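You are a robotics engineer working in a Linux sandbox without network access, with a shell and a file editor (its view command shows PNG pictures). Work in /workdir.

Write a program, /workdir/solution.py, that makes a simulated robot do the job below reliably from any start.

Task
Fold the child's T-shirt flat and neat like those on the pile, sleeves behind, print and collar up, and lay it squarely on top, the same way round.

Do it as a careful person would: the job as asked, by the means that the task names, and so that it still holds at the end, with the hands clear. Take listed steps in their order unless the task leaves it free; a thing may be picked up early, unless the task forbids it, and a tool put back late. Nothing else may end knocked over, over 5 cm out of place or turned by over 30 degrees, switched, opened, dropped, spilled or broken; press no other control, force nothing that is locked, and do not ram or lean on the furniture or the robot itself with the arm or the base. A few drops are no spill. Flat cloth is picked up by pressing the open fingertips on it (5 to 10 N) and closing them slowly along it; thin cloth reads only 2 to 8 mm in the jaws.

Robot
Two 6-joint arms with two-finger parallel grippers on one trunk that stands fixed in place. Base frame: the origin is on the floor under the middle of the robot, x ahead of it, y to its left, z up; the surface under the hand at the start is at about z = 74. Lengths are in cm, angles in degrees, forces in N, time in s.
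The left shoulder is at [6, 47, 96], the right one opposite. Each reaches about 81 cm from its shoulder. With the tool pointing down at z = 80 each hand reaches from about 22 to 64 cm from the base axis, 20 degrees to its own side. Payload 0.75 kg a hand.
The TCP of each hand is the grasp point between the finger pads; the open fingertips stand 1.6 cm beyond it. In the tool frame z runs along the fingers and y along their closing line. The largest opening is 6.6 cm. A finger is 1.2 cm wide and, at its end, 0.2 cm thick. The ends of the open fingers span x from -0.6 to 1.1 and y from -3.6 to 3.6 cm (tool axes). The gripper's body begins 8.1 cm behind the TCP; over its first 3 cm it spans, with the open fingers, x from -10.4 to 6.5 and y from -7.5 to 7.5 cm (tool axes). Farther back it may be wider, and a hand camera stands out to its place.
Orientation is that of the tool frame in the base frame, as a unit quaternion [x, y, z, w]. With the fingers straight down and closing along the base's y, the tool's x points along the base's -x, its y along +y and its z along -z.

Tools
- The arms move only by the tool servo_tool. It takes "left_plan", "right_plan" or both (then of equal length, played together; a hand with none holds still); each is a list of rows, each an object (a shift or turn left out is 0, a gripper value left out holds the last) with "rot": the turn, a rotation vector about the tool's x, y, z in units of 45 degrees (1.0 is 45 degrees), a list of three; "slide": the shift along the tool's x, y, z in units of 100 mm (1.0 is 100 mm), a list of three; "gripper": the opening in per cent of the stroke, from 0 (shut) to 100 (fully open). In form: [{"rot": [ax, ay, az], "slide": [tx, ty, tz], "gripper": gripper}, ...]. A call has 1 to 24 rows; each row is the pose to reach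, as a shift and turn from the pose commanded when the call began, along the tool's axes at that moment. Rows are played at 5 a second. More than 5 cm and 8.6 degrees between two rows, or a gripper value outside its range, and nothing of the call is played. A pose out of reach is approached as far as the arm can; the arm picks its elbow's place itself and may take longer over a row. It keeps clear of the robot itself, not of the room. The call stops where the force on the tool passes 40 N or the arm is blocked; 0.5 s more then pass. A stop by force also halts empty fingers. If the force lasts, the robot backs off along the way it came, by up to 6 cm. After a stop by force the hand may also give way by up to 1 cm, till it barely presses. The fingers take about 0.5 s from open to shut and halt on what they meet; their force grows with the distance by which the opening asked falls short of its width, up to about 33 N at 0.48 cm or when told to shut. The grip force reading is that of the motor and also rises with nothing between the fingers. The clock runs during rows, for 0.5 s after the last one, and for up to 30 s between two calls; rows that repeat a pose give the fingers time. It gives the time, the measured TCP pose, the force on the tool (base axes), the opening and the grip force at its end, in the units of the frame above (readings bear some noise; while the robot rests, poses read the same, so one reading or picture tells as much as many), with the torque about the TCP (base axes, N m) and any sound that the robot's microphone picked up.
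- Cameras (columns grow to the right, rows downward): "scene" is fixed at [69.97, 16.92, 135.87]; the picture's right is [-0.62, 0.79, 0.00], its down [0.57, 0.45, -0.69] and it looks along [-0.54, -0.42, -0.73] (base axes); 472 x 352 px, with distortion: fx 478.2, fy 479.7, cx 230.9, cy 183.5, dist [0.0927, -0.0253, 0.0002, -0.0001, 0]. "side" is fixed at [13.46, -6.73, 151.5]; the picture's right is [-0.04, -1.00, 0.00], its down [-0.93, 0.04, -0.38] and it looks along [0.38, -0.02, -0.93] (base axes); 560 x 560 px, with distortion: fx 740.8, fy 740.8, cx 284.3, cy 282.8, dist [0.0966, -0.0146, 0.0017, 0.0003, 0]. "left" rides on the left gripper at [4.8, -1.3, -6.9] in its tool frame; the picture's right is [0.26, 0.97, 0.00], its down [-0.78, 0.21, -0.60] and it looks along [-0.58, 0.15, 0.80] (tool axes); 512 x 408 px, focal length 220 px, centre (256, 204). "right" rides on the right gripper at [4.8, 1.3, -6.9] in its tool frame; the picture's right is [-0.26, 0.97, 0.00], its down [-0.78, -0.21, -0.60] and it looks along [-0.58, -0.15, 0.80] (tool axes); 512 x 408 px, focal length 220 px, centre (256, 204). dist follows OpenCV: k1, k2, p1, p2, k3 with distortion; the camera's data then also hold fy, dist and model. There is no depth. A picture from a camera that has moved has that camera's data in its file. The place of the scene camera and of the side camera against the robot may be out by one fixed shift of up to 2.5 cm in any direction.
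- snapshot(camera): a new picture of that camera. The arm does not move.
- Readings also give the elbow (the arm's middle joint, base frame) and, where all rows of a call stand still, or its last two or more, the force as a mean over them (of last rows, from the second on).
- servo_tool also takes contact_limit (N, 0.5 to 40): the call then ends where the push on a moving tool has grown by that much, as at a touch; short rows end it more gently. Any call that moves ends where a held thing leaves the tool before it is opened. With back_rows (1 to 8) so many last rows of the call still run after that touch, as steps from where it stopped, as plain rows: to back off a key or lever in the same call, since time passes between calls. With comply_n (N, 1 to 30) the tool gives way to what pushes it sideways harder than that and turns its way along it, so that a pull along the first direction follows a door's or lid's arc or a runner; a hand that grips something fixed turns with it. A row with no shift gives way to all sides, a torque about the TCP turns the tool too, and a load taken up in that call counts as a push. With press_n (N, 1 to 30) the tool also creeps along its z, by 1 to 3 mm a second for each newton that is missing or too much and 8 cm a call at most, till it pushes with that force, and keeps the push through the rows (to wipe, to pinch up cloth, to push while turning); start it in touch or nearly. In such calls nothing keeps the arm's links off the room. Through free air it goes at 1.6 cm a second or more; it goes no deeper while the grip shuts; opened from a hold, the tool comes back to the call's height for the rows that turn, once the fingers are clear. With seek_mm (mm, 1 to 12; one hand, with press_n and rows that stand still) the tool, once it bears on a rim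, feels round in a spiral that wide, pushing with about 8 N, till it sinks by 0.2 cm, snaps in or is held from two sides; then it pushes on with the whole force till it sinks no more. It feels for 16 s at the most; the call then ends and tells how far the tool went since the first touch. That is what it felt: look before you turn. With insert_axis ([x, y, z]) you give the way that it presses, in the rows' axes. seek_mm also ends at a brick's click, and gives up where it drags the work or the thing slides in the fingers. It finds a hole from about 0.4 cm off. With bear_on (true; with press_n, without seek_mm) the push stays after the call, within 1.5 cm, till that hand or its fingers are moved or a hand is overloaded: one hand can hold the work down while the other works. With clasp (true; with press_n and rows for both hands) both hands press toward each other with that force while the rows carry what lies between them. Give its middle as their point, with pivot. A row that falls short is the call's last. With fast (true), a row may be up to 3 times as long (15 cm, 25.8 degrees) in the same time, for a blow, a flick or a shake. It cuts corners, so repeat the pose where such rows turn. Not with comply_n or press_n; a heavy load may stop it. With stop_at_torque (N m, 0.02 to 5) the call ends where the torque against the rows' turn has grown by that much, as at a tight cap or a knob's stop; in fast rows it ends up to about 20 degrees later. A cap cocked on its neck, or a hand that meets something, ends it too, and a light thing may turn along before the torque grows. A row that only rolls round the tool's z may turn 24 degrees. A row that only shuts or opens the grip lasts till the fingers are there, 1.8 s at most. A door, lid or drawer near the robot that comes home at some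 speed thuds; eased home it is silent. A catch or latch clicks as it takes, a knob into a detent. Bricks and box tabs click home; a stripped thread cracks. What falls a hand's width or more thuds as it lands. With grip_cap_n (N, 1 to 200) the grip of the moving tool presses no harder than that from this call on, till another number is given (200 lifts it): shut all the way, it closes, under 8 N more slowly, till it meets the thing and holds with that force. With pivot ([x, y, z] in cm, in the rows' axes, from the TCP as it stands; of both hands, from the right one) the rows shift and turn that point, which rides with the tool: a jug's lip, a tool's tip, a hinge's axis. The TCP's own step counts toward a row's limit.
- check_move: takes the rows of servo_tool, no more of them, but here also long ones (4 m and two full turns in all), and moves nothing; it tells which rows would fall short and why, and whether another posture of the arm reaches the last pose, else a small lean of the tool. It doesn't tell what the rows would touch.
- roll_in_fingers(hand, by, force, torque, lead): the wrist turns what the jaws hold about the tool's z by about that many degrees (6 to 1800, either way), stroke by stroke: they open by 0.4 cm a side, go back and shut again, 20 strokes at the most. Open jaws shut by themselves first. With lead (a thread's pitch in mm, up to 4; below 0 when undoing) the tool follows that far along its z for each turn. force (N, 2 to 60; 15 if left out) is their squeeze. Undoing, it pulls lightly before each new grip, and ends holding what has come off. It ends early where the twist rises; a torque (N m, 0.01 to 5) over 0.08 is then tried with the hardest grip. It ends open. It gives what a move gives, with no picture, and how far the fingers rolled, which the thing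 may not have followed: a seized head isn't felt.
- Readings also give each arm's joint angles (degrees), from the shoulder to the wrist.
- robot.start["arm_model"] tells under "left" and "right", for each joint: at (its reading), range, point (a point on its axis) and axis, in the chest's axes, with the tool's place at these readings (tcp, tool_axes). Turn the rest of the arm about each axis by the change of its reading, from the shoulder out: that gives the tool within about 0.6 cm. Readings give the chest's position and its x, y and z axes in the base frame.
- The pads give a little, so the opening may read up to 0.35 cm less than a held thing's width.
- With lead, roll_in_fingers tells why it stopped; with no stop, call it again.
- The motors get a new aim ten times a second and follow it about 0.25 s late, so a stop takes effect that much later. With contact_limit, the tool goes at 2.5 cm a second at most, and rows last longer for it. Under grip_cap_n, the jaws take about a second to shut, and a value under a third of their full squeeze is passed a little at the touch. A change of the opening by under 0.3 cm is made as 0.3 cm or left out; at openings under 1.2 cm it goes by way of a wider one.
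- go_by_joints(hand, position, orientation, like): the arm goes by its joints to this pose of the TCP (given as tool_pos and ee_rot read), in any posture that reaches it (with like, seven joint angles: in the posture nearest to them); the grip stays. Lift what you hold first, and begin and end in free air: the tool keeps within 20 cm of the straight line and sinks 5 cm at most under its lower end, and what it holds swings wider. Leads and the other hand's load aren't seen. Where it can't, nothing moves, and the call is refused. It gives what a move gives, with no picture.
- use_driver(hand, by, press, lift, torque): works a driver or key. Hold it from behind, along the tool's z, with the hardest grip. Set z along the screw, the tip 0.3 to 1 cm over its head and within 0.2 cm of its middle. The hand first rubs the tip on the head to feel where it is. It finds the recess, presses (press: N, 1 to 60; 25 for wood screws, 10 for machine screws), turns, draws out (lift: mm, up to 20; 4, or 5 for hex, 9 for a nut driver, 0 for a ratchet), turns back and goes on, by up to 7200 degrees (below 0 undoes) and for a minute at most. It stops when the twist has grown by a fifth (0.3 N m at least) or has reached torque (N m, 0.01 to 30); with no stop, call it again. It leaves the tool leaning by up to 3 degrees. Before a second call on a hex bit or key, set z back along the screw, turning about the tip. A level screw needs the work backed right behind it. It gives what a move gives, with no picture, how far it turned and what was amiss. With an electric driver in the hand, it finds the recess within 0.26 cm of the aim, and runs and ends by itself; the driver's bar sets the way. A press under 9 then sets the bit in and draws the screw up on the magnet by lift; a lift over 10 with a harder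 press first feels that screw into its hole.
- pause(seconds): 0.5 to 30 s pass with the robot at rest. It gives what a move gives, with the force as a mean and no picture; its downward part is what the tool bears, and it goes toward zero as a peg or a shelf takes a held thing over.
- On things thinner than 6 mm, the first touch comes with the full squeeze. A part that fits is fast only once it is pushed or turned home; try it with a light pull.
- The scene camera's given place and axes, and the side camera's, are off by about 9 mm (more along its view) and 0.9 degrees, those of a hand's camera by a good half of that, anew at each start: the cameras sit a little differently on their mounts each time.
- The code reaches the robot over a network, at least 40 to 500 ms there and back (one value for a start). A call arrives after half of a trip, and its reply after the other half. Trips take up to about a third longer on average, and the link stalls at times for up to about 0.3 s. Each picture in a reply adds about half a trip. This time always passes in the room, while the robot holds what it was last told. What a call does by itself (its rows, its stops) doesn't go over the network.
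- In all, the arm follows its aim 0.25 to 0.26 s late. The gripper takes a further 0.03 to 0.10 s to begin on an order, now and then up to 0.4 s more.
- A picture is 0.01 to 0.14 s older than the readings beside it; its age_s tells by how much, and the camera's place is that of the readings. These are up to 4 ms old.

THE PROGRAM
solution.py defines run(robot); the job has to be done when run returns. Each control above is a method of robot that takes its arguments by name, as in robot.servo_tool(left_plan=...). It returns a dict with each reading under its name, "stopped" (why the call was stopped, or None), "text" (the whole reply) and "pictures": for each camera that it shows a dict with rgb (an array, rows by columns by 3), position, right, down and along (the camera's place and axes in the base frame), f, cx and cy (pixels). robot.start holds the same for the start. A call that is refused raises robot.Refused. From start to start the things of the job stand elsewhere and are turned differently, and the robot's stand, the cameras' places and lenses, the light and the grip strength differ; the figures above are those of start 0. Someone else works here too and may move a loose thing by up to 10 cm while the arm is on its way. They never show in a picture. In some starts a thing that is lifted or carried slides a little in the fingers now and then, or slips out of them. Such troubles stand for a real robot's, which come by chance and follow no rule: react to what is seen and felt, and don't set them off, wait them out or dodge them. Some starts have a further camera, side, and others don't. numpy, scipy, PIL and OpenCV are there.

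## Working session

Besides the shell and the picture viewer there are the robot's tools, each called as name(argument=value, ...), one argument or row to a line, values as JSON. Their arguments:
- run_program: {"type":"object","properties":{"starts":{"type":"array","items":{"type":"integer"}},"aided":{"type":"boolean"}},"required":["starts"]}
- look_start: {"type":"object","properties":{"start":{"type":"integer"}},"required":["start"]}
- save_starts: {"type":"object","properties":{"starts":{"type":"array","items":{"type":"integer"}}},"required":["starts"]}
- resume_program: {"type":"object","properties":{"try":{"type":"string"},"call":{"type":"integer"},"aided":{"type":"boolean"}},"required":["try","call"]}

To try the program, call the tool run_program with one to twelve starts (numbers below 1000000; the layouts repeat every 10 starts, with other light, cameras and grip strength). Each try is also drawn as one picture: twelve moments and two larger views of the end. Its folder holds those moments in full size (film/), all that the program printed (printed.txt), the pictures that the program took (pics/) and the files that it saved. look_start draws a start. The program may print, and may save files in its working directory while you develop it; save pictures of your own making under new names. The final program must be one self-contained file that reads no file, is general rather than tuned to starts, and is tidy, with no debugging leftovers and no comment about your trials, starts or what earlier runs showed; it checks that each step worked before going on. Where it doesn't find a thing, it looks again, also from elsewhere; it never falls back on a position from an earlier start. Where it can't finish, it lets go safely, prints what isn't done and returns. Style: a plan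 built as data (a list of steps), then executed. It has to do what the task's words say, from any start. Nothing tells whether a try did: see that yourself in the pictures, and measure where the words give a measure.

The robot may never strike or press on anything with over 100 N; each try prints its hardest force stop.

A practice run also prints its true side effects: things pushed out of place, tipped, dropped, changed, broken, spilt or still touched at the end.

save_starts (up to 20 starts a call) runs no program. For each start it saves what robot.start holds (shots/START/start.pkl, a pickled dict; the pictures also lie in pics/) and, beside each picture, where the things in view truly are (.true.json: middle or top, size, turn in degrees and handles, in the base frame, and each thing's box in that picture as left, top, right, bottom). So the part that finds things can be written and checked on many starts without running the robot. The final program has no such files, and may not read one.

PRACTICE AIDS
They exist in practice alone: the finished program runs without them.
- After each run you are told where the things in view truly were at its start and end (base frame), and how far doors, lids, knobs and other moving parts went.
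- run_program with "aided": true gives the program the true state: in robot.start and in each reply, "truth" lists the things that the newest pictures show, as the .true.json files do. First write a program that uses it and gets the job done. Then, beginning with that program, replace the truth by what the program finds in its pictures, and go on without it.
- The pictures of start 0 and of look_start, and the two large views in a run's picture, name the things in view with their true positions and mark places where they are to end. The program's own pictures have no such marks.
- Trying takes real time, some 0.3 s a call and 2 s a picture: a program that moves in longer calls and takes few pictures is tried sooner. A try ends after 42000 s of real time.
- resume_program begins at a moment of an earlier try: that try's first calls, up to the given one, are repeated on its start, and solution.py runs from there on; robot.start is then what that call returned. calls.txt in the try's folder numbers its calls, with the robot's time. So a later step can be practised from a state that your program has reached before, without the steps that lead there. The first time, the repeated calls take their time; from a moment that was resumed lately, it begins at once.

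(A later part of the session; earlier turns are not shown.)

View /tmp/c.png

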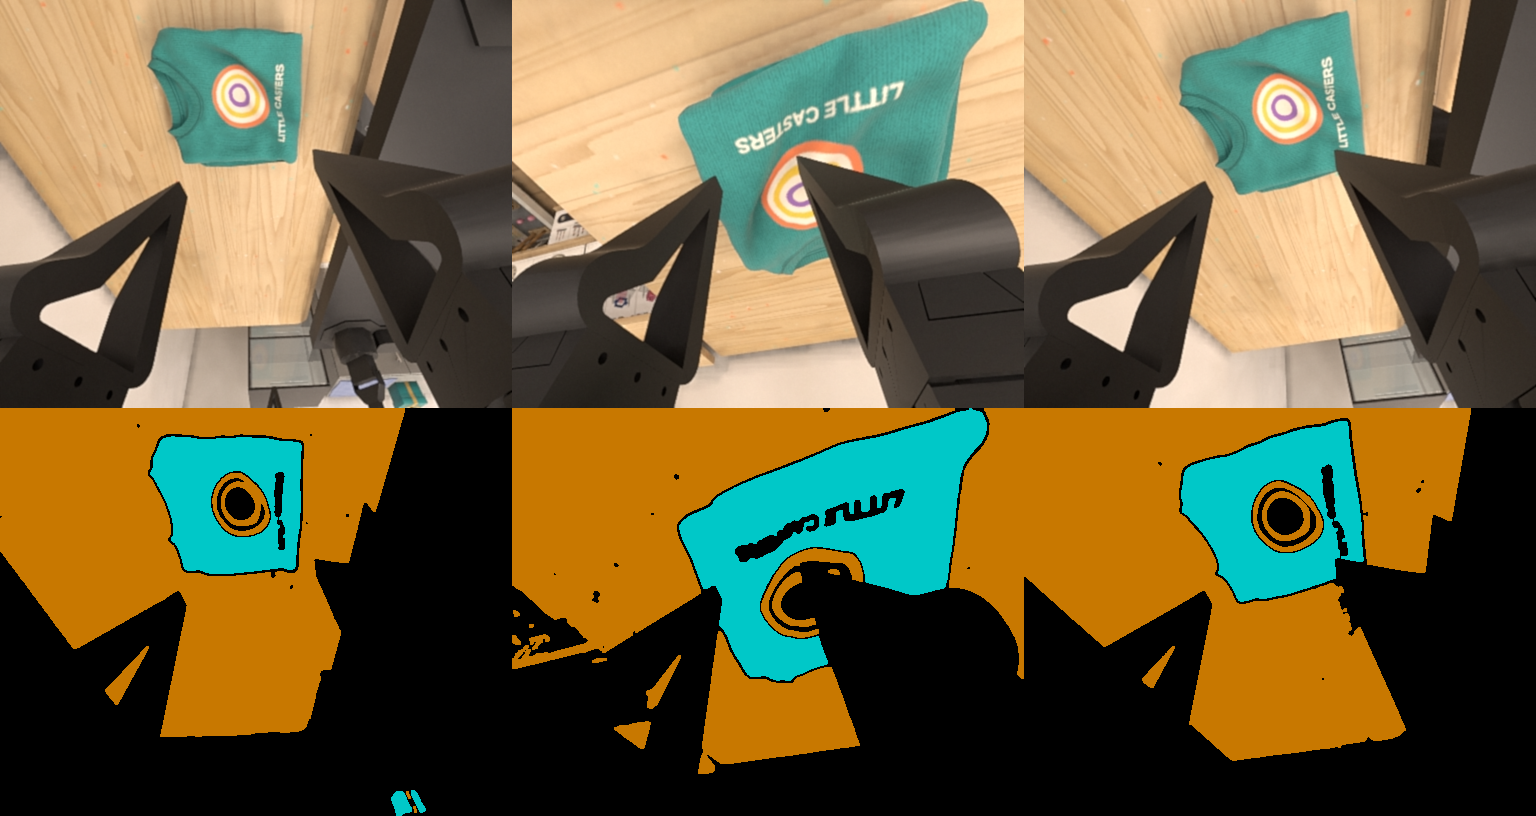

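```bash
cd /workdir/dev && wc -l core.py job.py && cat core.py
```

```text
  581 core.py
  457 job.py
 1038 total
"""Fold the T-shirt that lies print down on the table and lay it on the pile.

The shirt is slid to where both hands reach, its sides are folded in, its collar half is folded down over the
hem, and the packet is slid beside the pile and towed onto it. Everything is measured with the hand cameras.
Lengths are in cm and angles in degrees.
"""
from collections import namedtuple

import cv2
import numpy as np
from scipy import ndimage
from scipy.optimize import least_squares
from scipy.spatial.transform import Rotation

HANDS = ("left", "right")
SIDE = {"left": 1, "right": -1}
UP = np.array([0, 0, 1.0])
TABLE = 74.0                     # height of the table top
TIP = np.array([0, 0, 1.6])      # fingertips in the tool frame
STROKE = 6.6                     # largest opening of a gripper
REACH = 57.5                     # longest distance of a wrist from its shoulder that is used
NEAREST = 25.0                   # least x at which the hands work
JOINT_LAG = 0.5                  # how far a pressing hand trails its command
STROKE_LAG = 1.3                 # how far a hand goes before the cloth under it follows
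JOINTS = [0, 1, 3, 4, 5, 6]      # the six real joints among the seven readings

# Half the outline of the garment: along it from the hem, and sideways from its middle line.
PATTERN = np.array([[0, 0], [0, 16.65], [26.4, 16.65], [24.8, 20.25], [33.9, 25.8], [34.6, 25.2],
                    [40.3, 15.5], [43.8, 6.8], [45.1, 5.2], [44.1, 3.6], [43.6, 1.7], [43.5, 0]])
MIDDLE = 22.5                    # distance of the garment's middle from its hem
SHOULDERS = 42.3                 # distance of the shoulder line from the hem, where the sides are folded
CUFF = (32.0, 24.65)             # the point of a cuff by which it is taken
FOLDED = (22.4, 18.2)            # length and width of a folded shirt
PRINT = (14.2, 5.0)              # distance of the round print's middle from the collar's tips, and its radius
PILE_TOP = TABLE + 4.2           # height of the pile's top
PILE_RIM = TABLE + 2.5           # height of the outline that the pile shows from above

LEAST_SCORE = 0.45               # how well a shape must cover the cloth to count as found
MOST_MISFIT = 60                 # area by which the shirt may differ from the form that a step should give it
MOST_CHANGE = 25                 # area by which a thing may differ from how it was last seen
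MOST_SETBACKS = 8

# Where cloth is pinched: the point under the inner finger, the heading into the cloth, the hand's yaw and its splay.
Grip = namedtuple("Grip", "point inward yaw splay", defaults=[0])


class GiveUp(Exception):
    """The job cannot be finished."""


class Setback(GiveUp):
    """A step did not work, but left things so that it can be tried again."""


# ---------------------------------------------------------------- geometry

def vec(*values):
    return np.array(values, float)


def unit(heading):
    """Level unit vector with this heading (degrees)."""
    return vec(np.cos(np.radians(heading)), np.sin(np.radians(heading)), 0)


def heading_of(v):
    return np.degrees(np.arctan2(v[1], v[0]))


def wrap(angle):
    return (angle + 180) % 360 - 180


def turn(rotvec):
    """Matrix of a rotation vector in degrees."""
    return cv2.Rodrigues(np.radians(np.asarray(rotvec, float)))[0]


def rotvec_of(matrix):
    return Rotation.from_matrix(matrix).as_rotvec(degrees=True)


def tilted(angle, toward):
    """Rotation that swings downward fingers by an angle toward a heading."""
    return turn(angle * unit(toward - 90))


def upright(yaw):
    """Fingers down, closing across this heading."""
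    return turn([0, 0, yaw]) @ np.diag([-1.0, 1.0, -1.0])


class Frame:
    """Place of a flat thing on the table: its middle and the heading of its collar."""

    def __init__(self, x, y, heading):
        self.centre, self.heading = vec(x, y, 0), heading

    def at(self, along, across, z=TABLE):
        return self.centre + along * unit(self.heading) + across * unit(self.heading + 90) + [0, 0, z]

    def local(self, points):
        axes = np.array([unit(self.heading), unit(self.heading + 90)])[:, :2]
        return (np.asarray(points)[..., :2] - self.centre[:2]) @ axes.T

    def moved(self, along, across=0):
        return Frame(*self.at(along, across)[:2], self.heading)

    def reversed(self):
        return Frame(*self.centre[:2], wrap(self.heading + 180))

    def toward(self, other, share):
        """A frame at a share of the way to another; x, y and heading may each have their own share."""
        x, y, turned = share * np.r_[(other.centre - self.centre)[:2], wrap(other.heading - self.heading)]
        return Frame(self.centre[0] + x, self.centre[1] + y, self.heading + turned)

    def off(self, other):
        """Distance and angle from another frame."""
        return np.linalg.norm(self.centre - other.centre), abs(wrap(self.heading - other.heading))

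    def near(self, other, distance, angle):
        return all(np.less_equal(self.off(other), (distance, angle)))


ROOM = Frame(0, 0, 0)


def outside(points, polygon):
    """Signed distance of points from a polygon, positive outside."""
    step = np.roll(polygon, -1, 0) - polygon
    rel = points[:, None] - polygon
    share = np.clip((rel * step).sum(2) / ((step * step).sum(1) + 1e-9), 0, 1)
    distance = np.sqrt(((rel - share[..., None] * step) ** 2).sum(2).min(1))
    spans = (rel[..., 1] < 0) != (rel[..., 1] < step[:, 1])
    ahead = rel[..., 0] < rel[..., 1] * step[:, 0] / np.where(step[:, 1] == 0, 1e-9, step[:, 1])
    return np.where((spans & ahead).sum(1) % 2, -distance, distance)


def shirt_shape(points, *folds):
    """Signed distance from the spread shirt; a folded side, left first, is given by its half widths at hem and shoulder."""
    halves = [PATTERN, PATTERN]
    for side, (hem, shoulder) in enumerate(np.reshape(folds, (-1, 2))):
        top = np.interp(shoulder, PATTERN[7:4:-1, 1], PATTERN[7:4:-1, 0])
        halves[side] = np.vstack([[0, 0], [0, hem], [top, max(shoulder, 7.0)], PATTERN[7:]])
    return outside(points + [MIDDLE, 0], np.vstack([halves[0], halves[1][-2:0:-1] * [1, -1]]))


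def strip_shape(points, hem, left, right):
    """Signed distance from the shirt with both sides folded in, given its half widths."""
    return shirt_shape(points, hem, left, hem, right)


def packet_shape(points, length=FOLDED[0], width=FOLDED[1]):
    """Signed distance from a folded shirt."""
    top = np.vstack([[42.7, width / 2], PATTERN[7:]]) + [length / 2 - PATTERN[:, 0].max(), 0]
    half = np.vstack([[-length / 2, 0], [-length / 2, width / 2], top])
    return outside(points, np.vstack([half, half[-2:0:-1] * [1, -1]]))


def printed_shape(points, length=FOLDED[0], width=FOLDED[1]):
    """Signed distance from the teal part of a folded shirt that lies print up."""
    from_print = np.linalg.norm(points - [length / 2 - PRINT[0], 0], axis=1)
    return np.maximum(packet_shape(points, length, width), PRINT[1] - from_print)


class Piece(namedtuple("Piece", "frame shape sizes top")):
    """Cloth as it lies: its frame, its shape, the sizes that the shape takes and the height of its outline."""

    def outline(self, points):
        return self.shape(points, *self.sizes)

    def covers(self, points):
        return self.outline(self.frame.local(points)) < 2.5

    def at(self, frame):
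        return self._replace(frame=frame)

    def rigid(self):
        """The same piece with its sizes fixed."""
        return self._replace(shape=self.outline, sizes=())


def nowhere(points):
    return np.zeros(len(points), bool)


def soften(errors):
    """Residuals under a Cauchy loss, so that stray points carry little weight."""
    return np.sign(errors) * np.sqrt(np.log1p(errors ** 2))


# ---------------------------------------------------------------- arms

class Arm:
    """Kinematics of one arm, with the errors of its joint readings and of its camera's mount."""

    def __init__(self, start, hand):
        model, chest = start["arm_model"][hand], vec(*start["chest position"])
        self.axes = np.array(model["axis"], float)[JOINTS]
        self.points = np.array(model["point"], float)[JOINTS] + chest
        self.zero = np.array(model["at"], float)[JOINTS]
        self.range = np.array(model["range"], float)[JOINTS]
        self.tool = np.array(model["tool_axes"], float).T
        self.tip = vec(*model["tcp"]) + chest + self.tool @ TIP
        self.shoulder = self.points[1]
        self.hand_length = np.linalg.norm(self.tip - self.points[4])
        self.errors = np.zeros(12)       # six joint offsets, then the camera's turn and shift

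    def forward(self, angles):
        """Fingertip, tool axes and Jacobian at these joint angles."""
        rot, shift, axes, points = np.eye(3), np.zeros(3), [], []
        for axis, point, angle in zip(self.axes, self.points, angles - self.zero):
            axes.append(rot @ axis)
            points.append(rot @ point + shift)
            joint = turn(axis * angle)
            shift, rot = shift + rot @ (point - joint @ point), rot @ joint
        tip = rot @ self.tip + shift
        jacobian = np.vstack([np.radians(np.cross(axes, tip - np.array(points))).T, np.array(axes).T])
        return tip, rot @ self.tool, jacobian

    def inverse(self, tip, rot, angles):
        """Joint angles near the given ones that reach a pose."""
        for _ in range(30):
            now, now_rot, jacobian = self.forward(angles)
            miss = np.r_[tip - now, rotvec_of(rot @ now_rot.T)]
            if np.abs(miss).max() < 0.02:
                break
            step = np.linalg.solve(jacobian.T @ jacobian + 1e-4 * np.eye(6), jacobian.T @ miss)
            angles = angles + step * min(1, 20 / np.abs(step).max())
        return angles

    def stretch(self, tip, rot):
        """Distance of the wrist from the shoulder."""
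        return np.linalg.norm(tip - self.hand_length * rot[:, 2] - self.shoulder)

    def within_reach(self, tip, rot, toward=None):
        """The orientation, leant as far as it takes to reach the tip: away from the shoulder, or toward a heading."""
        toward = heading_of(tip - self.shoulder) if toward is None else toward
        for angle in np.arange(0, 55, 0.5):
            leant = tilted(angle, toward) @ rot
            if self.stretch(tip, leant) <= REACH:
                break
        return leant


# ---------------------------------------------------------------- pictures

def cloth_and_table(rgb):
    """Masks of the teal cloth and of the bare table."""
    red, green, blue = cv2.GaussianBlur(rgb.astype(np.float32), (0, 0), 0.8).transpose(2, 0, 1)
    cloth = ((green - red) / (green + red + 20) > 0.12) & (green > 35)
    warmth = np.where((red > 90) & (red > green), red / (blue + 1), 0)
    wood = np.median(warmth[warmth > 1.1]) if (warmth > 1.1).any() else np.inf
    return [ndimage.binary_opening(mask, np.ones((3, 3))) for mask in (cloth, warmth > max(1.1, 0.88 * wood))]


def cloth_edges(rgb, cloth):
    """Sub-pixel points at which cloth borders on something brighter and warmer than a gripper."""
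    image = cv2.GaussianBlur(rgb.astype(np.float32), (0, 0), 0.8)
    found = [np.zeros((0, 2))]
    for contour in cv2.findContours(cloth.astype(np.uint8), cv2.RETR_LIST, cv2.CHAIN_APPROX_NONE)[0]:
        if cv2.contourArea(contour) < 400:
            continue
        line = ndimage.gaussian_filter1d(contour[:, 0].astype(float), 2, axis=0, mode="wrap")
        normal = (np.roll(line, -1, 0) - np.roll(line, 1, 0))[:, ::-1] * [-1, 1]
        normal /= np.linalg.norm(normal, axis=1, keepdims=True) + 1e-9
        line, normal = line[::5], normal[::5]
        probes = (line[:, None] + np.arange(-4, 4.1, 0.5)[:, None] * normal[:, None]).astype(np.float32)
        colours = cv2.remap(image, probes[..., 0], probes[..., 1], cv2.INTER_LINEAR)
        inner, outer = colours[:, 0], colours[:, -1]
        good = ((probes > 1) & (probes < vec(*rgb.shape[1::-1]) - 2)).all((1, 2))
        good &= (outer[:, 0] > 0.8 * inner[:, 1]) & (outer[:, 0] > outer[:, 2]) & (inner[:, 1] > 1.2 * inner[:, 0])
        warmth = colours[..., 0] - colours[..., 1]
        share = np.clip((warmth - warmth[:, :1]) / (warmth[:, -1:] - warmth[:, :1] + 1e-6), 0, 1)
        found.append((line + (4.25 - 0.5 * share.sum(1))[:, None] * normal)[good])
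    return np.vstack(found)


class View:
    """A picture from a hand camera, with the arm's posture as it was taken."""

    def __init__(self, picture, hand, arm, angles):
        self.hand, self.arm, self.angles, self.rgb = hand, arm, angles, picture["rgb"]
        self.focal, self.middle = picture["f"], vec(picture["cx"], picture["cy"])
        self.tip, rot, _ = arm.forward(angles)
        self.mount = rot.T @ (vec(*picture["position"]) - self.tip)
        self.mount_axes = rot.T @ np.array([picture["right"], picture["down"], picture["along"]], float).T
        self.cloth, self.table = cloth_and_table(self.rgb)
        self.edges = cloth_edges(self.rgb, self.cloth)

    def camera(self, errors=None):
        errors = self.arm.errors if errors is None else errors
        tip, rot, _ = self.arm.forward(self.angles + errors[:6])
        return tip + rot @ (self.mount + errors[9:]), rot @ turn(errors[6:9]) @ self.mount_axes

    def on_plane(self, pixels, z, errors=None):
        """Where pixels lie on a level plane, and how far that is from the camera."""
        place, axes = self.camera(errors)
        rays = np.c_[(pixels - self.middle) / self.focal, np.ones(len(pixels))] @ axes.T
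        offsets = rays * ((z - place[2]) / np.minimum(rays[:, 2], -1e-3))[:, None]
        return place[:2] + offsets[:, :2], np.linalg.norm(offsets, axis=1)

    def sample(self, image, points):
        """Values of an image of this view at points in the room; zero where it does not show them."""
        place, axes = self.camera()
        seen = (points - place) @ axes
        pixels = (seen[..., :2] / np.maximum(seen[..., 2:], 1e-3) * self.focal + self.middle).astype(np.float32)
        pixels = np.clip(pixels, -9, 9999)
        return cv2.remap(image.astype(np.float32), pixels[..., 0], pixels[..., 1], cv2.INTER_LINEAR)


def grid(frame, along, across, z, step=1.0):
    """Points of a level grid in a frame, as an array of rows along it and columns across it."""
    a, b = np.meshgrid(np.arange(*along, step), np.arange(*across, step), indexing="ij")
    return frame.at(a[..., None], b[..., None], z)


def cloth_map(views, points):
    """From +1 where the views agree on cloth to -1 where they agree on table; 0 where none sees either."""
    cloth = sum(view.sample(view.cloth, points) for view in views)
    table = sum(view.sample(view.table, points) for view in views)
    return (cloth - table) / np.maximum(cloth + table, 1)


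def search(views, piece, ignore):
    """The piece placed where it best covers the cloth in the views, anywhere on the table, and how well (up to 1).

    What contradicts a place weighs far more than what is not seen of it. A piece with a frame is not turned round.
    """
    points = grid(ROOM, (-20, 130), (-120, 120), piece.top)
    seen = cloth_map(views, points).astype(np.float32)
    seen[ignore(points.reshape(-1, 3)).reshape(seen.shape)] = 0
    patch = grid(ROOM, (-34, 35), (-34, 35), piece.top)
    places = []
    for heading in np.arange(-180, 180, 5) if piece.frame is None else piece.frame.heading + np.arange(-90, 91, 5):
        distance = piece.outline(Frame(0, 0, heading).local(patch).reshape(-1, 2)).reshape(patch.shape[:2])
        pattern = np.where(distance < 0, 1, np.where(distance < 5, -1, 0)).astype(np.float32)
        pattern /= np.abs(pattern).sum()
        scores = cv2.matchTemplate(seen, pattern, cv2.TM_CCORR)
        contradicted = cv2.matchTemplate(np.abs(seen), np.abs(pattern), cv2.TM_CCORR) - scores
        _, merit, _, (column, row) = cv2.minMaxLoc(scores - 2 * contradicted)
        places.append((merit, scores[row, column], Frame(*points[row + 34, column + 34, :2], wrap(heading))))
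    _, score, frame = max(places, key=lambda place: place[0])
    return piece.at(frame), score


def compare(views, piece, ignore):
    """The areas of bare table within a piece and of stray cloth around it, and the share of it seen as cloth."""
    points = grid(piece.frame, (-34, 35), (-34, 35), piece.top)
    listed = points.reshape(-1, 3)
    distance = piece.outline(piece.frame.local(listed)).reshape(points.shape[:2])
    around = (distance < 10) & ~ignore(listed).reshape(distance.shape)
    bare, stray, seen = np.zeros((3, *distance.shape), bool)
    for view in views:
        place = view.camera()[0]
        slant = np.linalg.norm(points[..., :2] - place[:2], axis=2) / (place[2] - piece.top)
        cloth, table = ((view.sample(mask, points) > 0.5) & (slant < 1.3) for mask in (view.cloth, view.table))
        margin = 1.2 + 1.5 * slant
        bare |= table & (distance < -margin)
        stray |= cloth & (distance > margin) & around
        seen |= cloth
    return (bare & ~seen).sum(), stray.sum(), seen[distance < 0].mean()


def shows_print(view, frame, z):
    """Whether a view shows the purple middle of the print where a folded shirt in this frame has it."""
    red, green, blue = cv2.GaussianBlur(view.rgb.astype(np.float32), (0, 0), 1).transpose(2, 0, 1)
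    pixels = np.argwhere((blue > 1.15 * green) & (red > 1.05 * green) & (blue > 60))[:, ::-1]
    offsets = frame.local(view.on_plane(pixels, z)[0]) - [FOLDED[0] / 2 - PRINT[0], 0]
    offsets = offsets[np.linalg.norm(offsets, axis=1) < 6]
    return len(offsets) > 20 and np.linalg.norm(np.median(offsets, axis=0)) < 2


def calibrate(views, frame):
    """The arms' errors and the spread shirt's place, fitted to its edges, and the share of each view that fits."""
    spread = np.r_[np.tile([2.5] * 6 + [0.5] * 3 + [0.35] * 3, 2), 50, 50, 90, 0.01]
    first = np.r_[np.zeros(24), frame.centre[:2], frame.heading, 1]

    def misses(x, view, pixels):
        errors = x[:12] if view.hand == HANDS[0] else x[12:24]
        points, reach = view.on_plane(pixels, TABLE + 0.25, errors)
        return shirt_shape(Frame(*x[24:27]).local(points) / x[27]) / np.maximum(reach / 30, 0.6), reach

    def residuals(x, chosen, scale):
        parts = [0.4 * soften(misses(x, view, pixels)[0] / scale) for view, pixels in chosen]
        for view, _ in chosen:       # the fingertips are close to where they are read
            errors = x[:6] if view.hand == HANDS[0] else x[12:18]
            parts.append((view.arm.forward(view.angles + errors)[0] - view.tip) / 1.2)
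        return np.concatenate(parts + [(x - first) / spread])

    x = first
    for scale, gate in ((2.0, 8.0), (0.6, 4.0), (0.15, 2.0)):
        chosen = []
        for view in views:
            miss, reach = misses(x, view, view.edges)
            pixels = view.edges[(np.abs(miss) < gate) & (reach < 60)]
            chosen.append((view, pixels[::1 + len(pixels) // 80]))
        x = least_squares(residuals, x, x_scale=np.minimum(spread, 2), args=(chosen, scale), max_nfev=15).x
    fits = []
    for view in views:
        miss, reach = misses(x, view, view.edges)
        near = np.abs(miss[(np.abs(miss) < 5) & (reach < 60)])
        if len(near) >= 25:
            fits.append(np.mean(near < 0.4))
    return dict(zip(HANDS, (x[:12], x[12:24]))), Frame(*x[24:27]), fits


def fit(views, piece, ignore, swing=60):
    """The piece with its frame and sizes fitted to the cloth's edges; swing tells how freely it may turn."""
    points = []
    for view in views:
        found, reach = view.on_plane(view.edges, piece.top)
        points.append(found[(reach < 60) & ~ignore(found)])
    points = np.vstack(points)
    first = np.r_[piece.frame.centre[:2], piece.frame.heading, piece.sizes]
    spread = np.r_[30, 30, swing, np.full(len(piece.sizes), 2.0)]

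    def misses(x, chosen):
        return piece.shape(Frame(*x[:3]).local(chosen), *x[3:])

    def residuals(x, chosen, scale):
        return np.r_[soften(misses(x, chosen) / scale), (x - first) / spread]

    x = first
    for scale, gate in ((2.0, 6.0), (0.7, 3.0), (0.3, 2.0)):
        chosen = points[np.abs(misses(x, points)) < gate]
        x = least_squares(residuals, x, args=(chosen, scale), max_nfev=20).x
    return piece._replace(frame=Frame(*x[:3]), sizes=tuple(x[3:]))


# ---------------------------------------------------------------- motion

class Rig:
    """Both arms, moved by true fingertip poses. A row is (tip, orientation, opening in cm)."""

    def __init__(self, robot):
        self.robot, self.reply = robot, robot.start
        self.arms = {hand: Arm(robot.start, hand) for hand in HANDS}
        self.order = {}      # the pose last commanded, in the robot's own uncorrected terms
        self.goal = {}       # the row last asked for
        self.trim = {hand: np.zeros(3) for hand in HANDS}
        for hand in HANDS:
            self.adopt(hand, self.width(hand))

    def angles(self, hand):
        return np.array(self.reply[hand + "_joint angles"], float)[JOINTS]

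    def width(self, hand):
        return self.reply[hand + "_grip_width"]

    def pose(self, hand):
        arm = self.arms[hand]
        return arm.forward(self.angles(hand) + arm.errors[:6])[:2]

    def reading(self, hand):
        rot = Rotation.from_quat(self.reply[hand + "_ee_rot"]).as_matrix()
        return vec(*self.reply[hand + "_tool_pos"]) + rot @ TIP, rot

    def adopt(self, hand, opening):
        """Take the pose at which the hand stands as the commanded one."""
        self.order[hand], self.goal[hand] = self.reading(hand), (*self.pose(hand), opening)
        self.trim[hand] = np.zeros(3)

    def recover_order(self, hand):
        """Pressing shifts the command along the fingers; tell how far from the force and the arm's springiness."""
        tip, rot = self.order[hand]
        now = self.reading(hand)[0]
        give = np.sum((now - self.arms[hand].shoulder)[:2] ** 2) / 18000
        height = now[2] - self.reply[hand + "_force"][2] * give
        self.order[hand] = (tip + rot[:, 2] * (height - tip[2]) / rot[2, 2], rot)

    def play(self, paths, **options):
        """Play rows for one or both hands together; False if the robot stopped them."""
        orders = {}
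        for hand, path in paths.items():
            arm, orders[hand] = self.arms[hand], []
            angles = self.angles(hand)
            for tip, rot, opening in path:
                angles = arm.inverse(tip + self.trim[hand], rot, angles)
                if (angles < arm.range[:, 0]).any() or (angles > arm.range[:, 1]).any():
                    raise GiveUp(f"the {hand} arm cannot reach {np.round(tip)}")
                orders[hand].append((*arm.forward(angles - arm.errors[:6])[:2], opening))
        orders = self.subdivided(orders)
        for first in range(0, len(next(iter(orders.values()))), 24):
            plans = {}
            for hand, rows in orders.items():
                rows, (origin, axes) = rows[first:first + 24], self.order[hand]
                plans[hand + "_plan"] = [
                    {"slide": (axes.T @ (tip - origin - (rot - axes) @ TIP) / 10).tolist(),
                     "rot": (rotvec_of(axes.T @ rot) / 45).tolist(),
                     "gripper": float(np.clip(100 * opening / STROKE, 0, 100))} for tip, rot, opening in rows]
            self.reply = self.robot.servo_tool(**plans, **options)
            self.order.update({hand: rows[first:first + 24][-1][:2] for hand, rows in orders.items()})
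            if self.reply["stopped"]:
                for hand, path in paths.items():
                    self.adopt(hand, path[-1][2])
                return False
        for hand, path in paths.items():
            self.goal[hand] = path[-1]
            if "press_n" in options:
                self.recover_order(hand)
        return True

    def subdivided(self, orders):
        """The same rows with more put in wherever a step is too long for the robot."""
        last = {hand: (*self.order[hand], self.goal[hand][2]) for hand in orders}
        result = {hand: [] for hand in orders}
        for rows in zip(*orders.values()):
            count = max(steps_between(last[hand], row, 4.8, 8.3) for hand, row in zip(orders, rows))
            for hand, row in zip(orders, rows):
                result[hand] += between(last[hand], row, count)
                last[hand] = row
        return result

    def move(self, goals, pace=4.4):
        """Move in straight lines; a hand is leant on the way where it would not reach."""
        count = max(steps_between(self.goal[hand], row, pace) for hand, row in goals.items())
        self.trim.update({hand: np.zeros(3) for hand in goals})
        paths = {hand: self.reachable(hand, between(self.goal[hand], row, count)) for hand, row in goals.items()}
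        if not self.play(paths):
            raise Setback("an arm was stopped on its way")

    def reachable(self, hand, rows):
        return [(tip, self.arms[hand].within_reach(tip, rot), opening) for tip, rot, opening in rows]

    def steer(self, hands, shift=(0, 0, 0)):
        """Make up for what the soft joints fall short of the last row, while moving on by a small shift."""
        paths = {}
        for hand in hands:
            tip, rot, opening = self.goal[hand]
            self.trim[hand] = np.clip(self.trim[hand] + tip - self.pose(hand)[0], -2, 2)
            paths[hand] = [(tip + np.multiply(shift, share), rot, opening) for share in (0.6, 1)]
        self.play(paths)

    def view(self, hand):
        picture = self.robot.snapshot(camera=hand)["pictures"][hand]
        return View(picture, hand, self.arms[hand], self.angles(hand))

    def viewpoint(self, hand, target, yaw, height, lean=0):
        """A row from which the part of the picture that the fingers leave free is centred on a target."""
        arm = self.arms[hand]
        for angle in np.arange(lean, 60, 1.0):
            rot = tilted(angle, heading_of(target - arm.shoulder)) @ upright(yaw)
            sight = rot @ vec(-0.19, 0, 0.98)
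            tip = target + sight * height / sight[2] - rot @ vec(4.8, 0, -8.5)
            if arm.stretch(tip, rot) < REACH - 2:
                break
        return np.maximum(tip, [27, -np.inf, -np.inf]), rot, STROKE


def lean_and_yaw(rot):
    """An orientation as the rotation vector that leans the fingers (x, y) and their yaw."""
    fingers = rot[:, 2]
    lean = np.degrees(np.arccos(np.clip(-fingers[2], -1, 1))) * unit(heading_of(fingers) - 90)
    return vec(*lean[:2], heading_of(-(turn(-lean) @ rot)[:, 0]))


def steps_between(a, b, pace, swing=7.5):
    """Rows needed from one row to another."""
    angle = np.linalg.norm(lean_and_yaw(b[1]) - lean_and_yaw(a[1]))
    return max(1, int(np.ceil(np.linalg.norm(b[0] - a[0]) / pace)), int(np.ceil(angle / swing)))


def blend(a, b, share):
    """The row at a share of the way from one row to another."""
    first, last = (np.r_[tip, lean_and_yaw(rot), opening] for tip, rot, opening in (a, b))
    x = first + (last - first) * share
    return x[:3], turn([x[3], x[4], 0]) @ upright(x[5]), x[6]


def shares(count):
    return np.linspace(0, 1, count + 1)[1:]


def between(a, b, count):
    """Evenly spaced rows after one row up to another."""
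    return [blend(a, b, share) for share in shares(count)]


def shifted(row, shift):
    return row[0] + shift, row[1], row[2]
```

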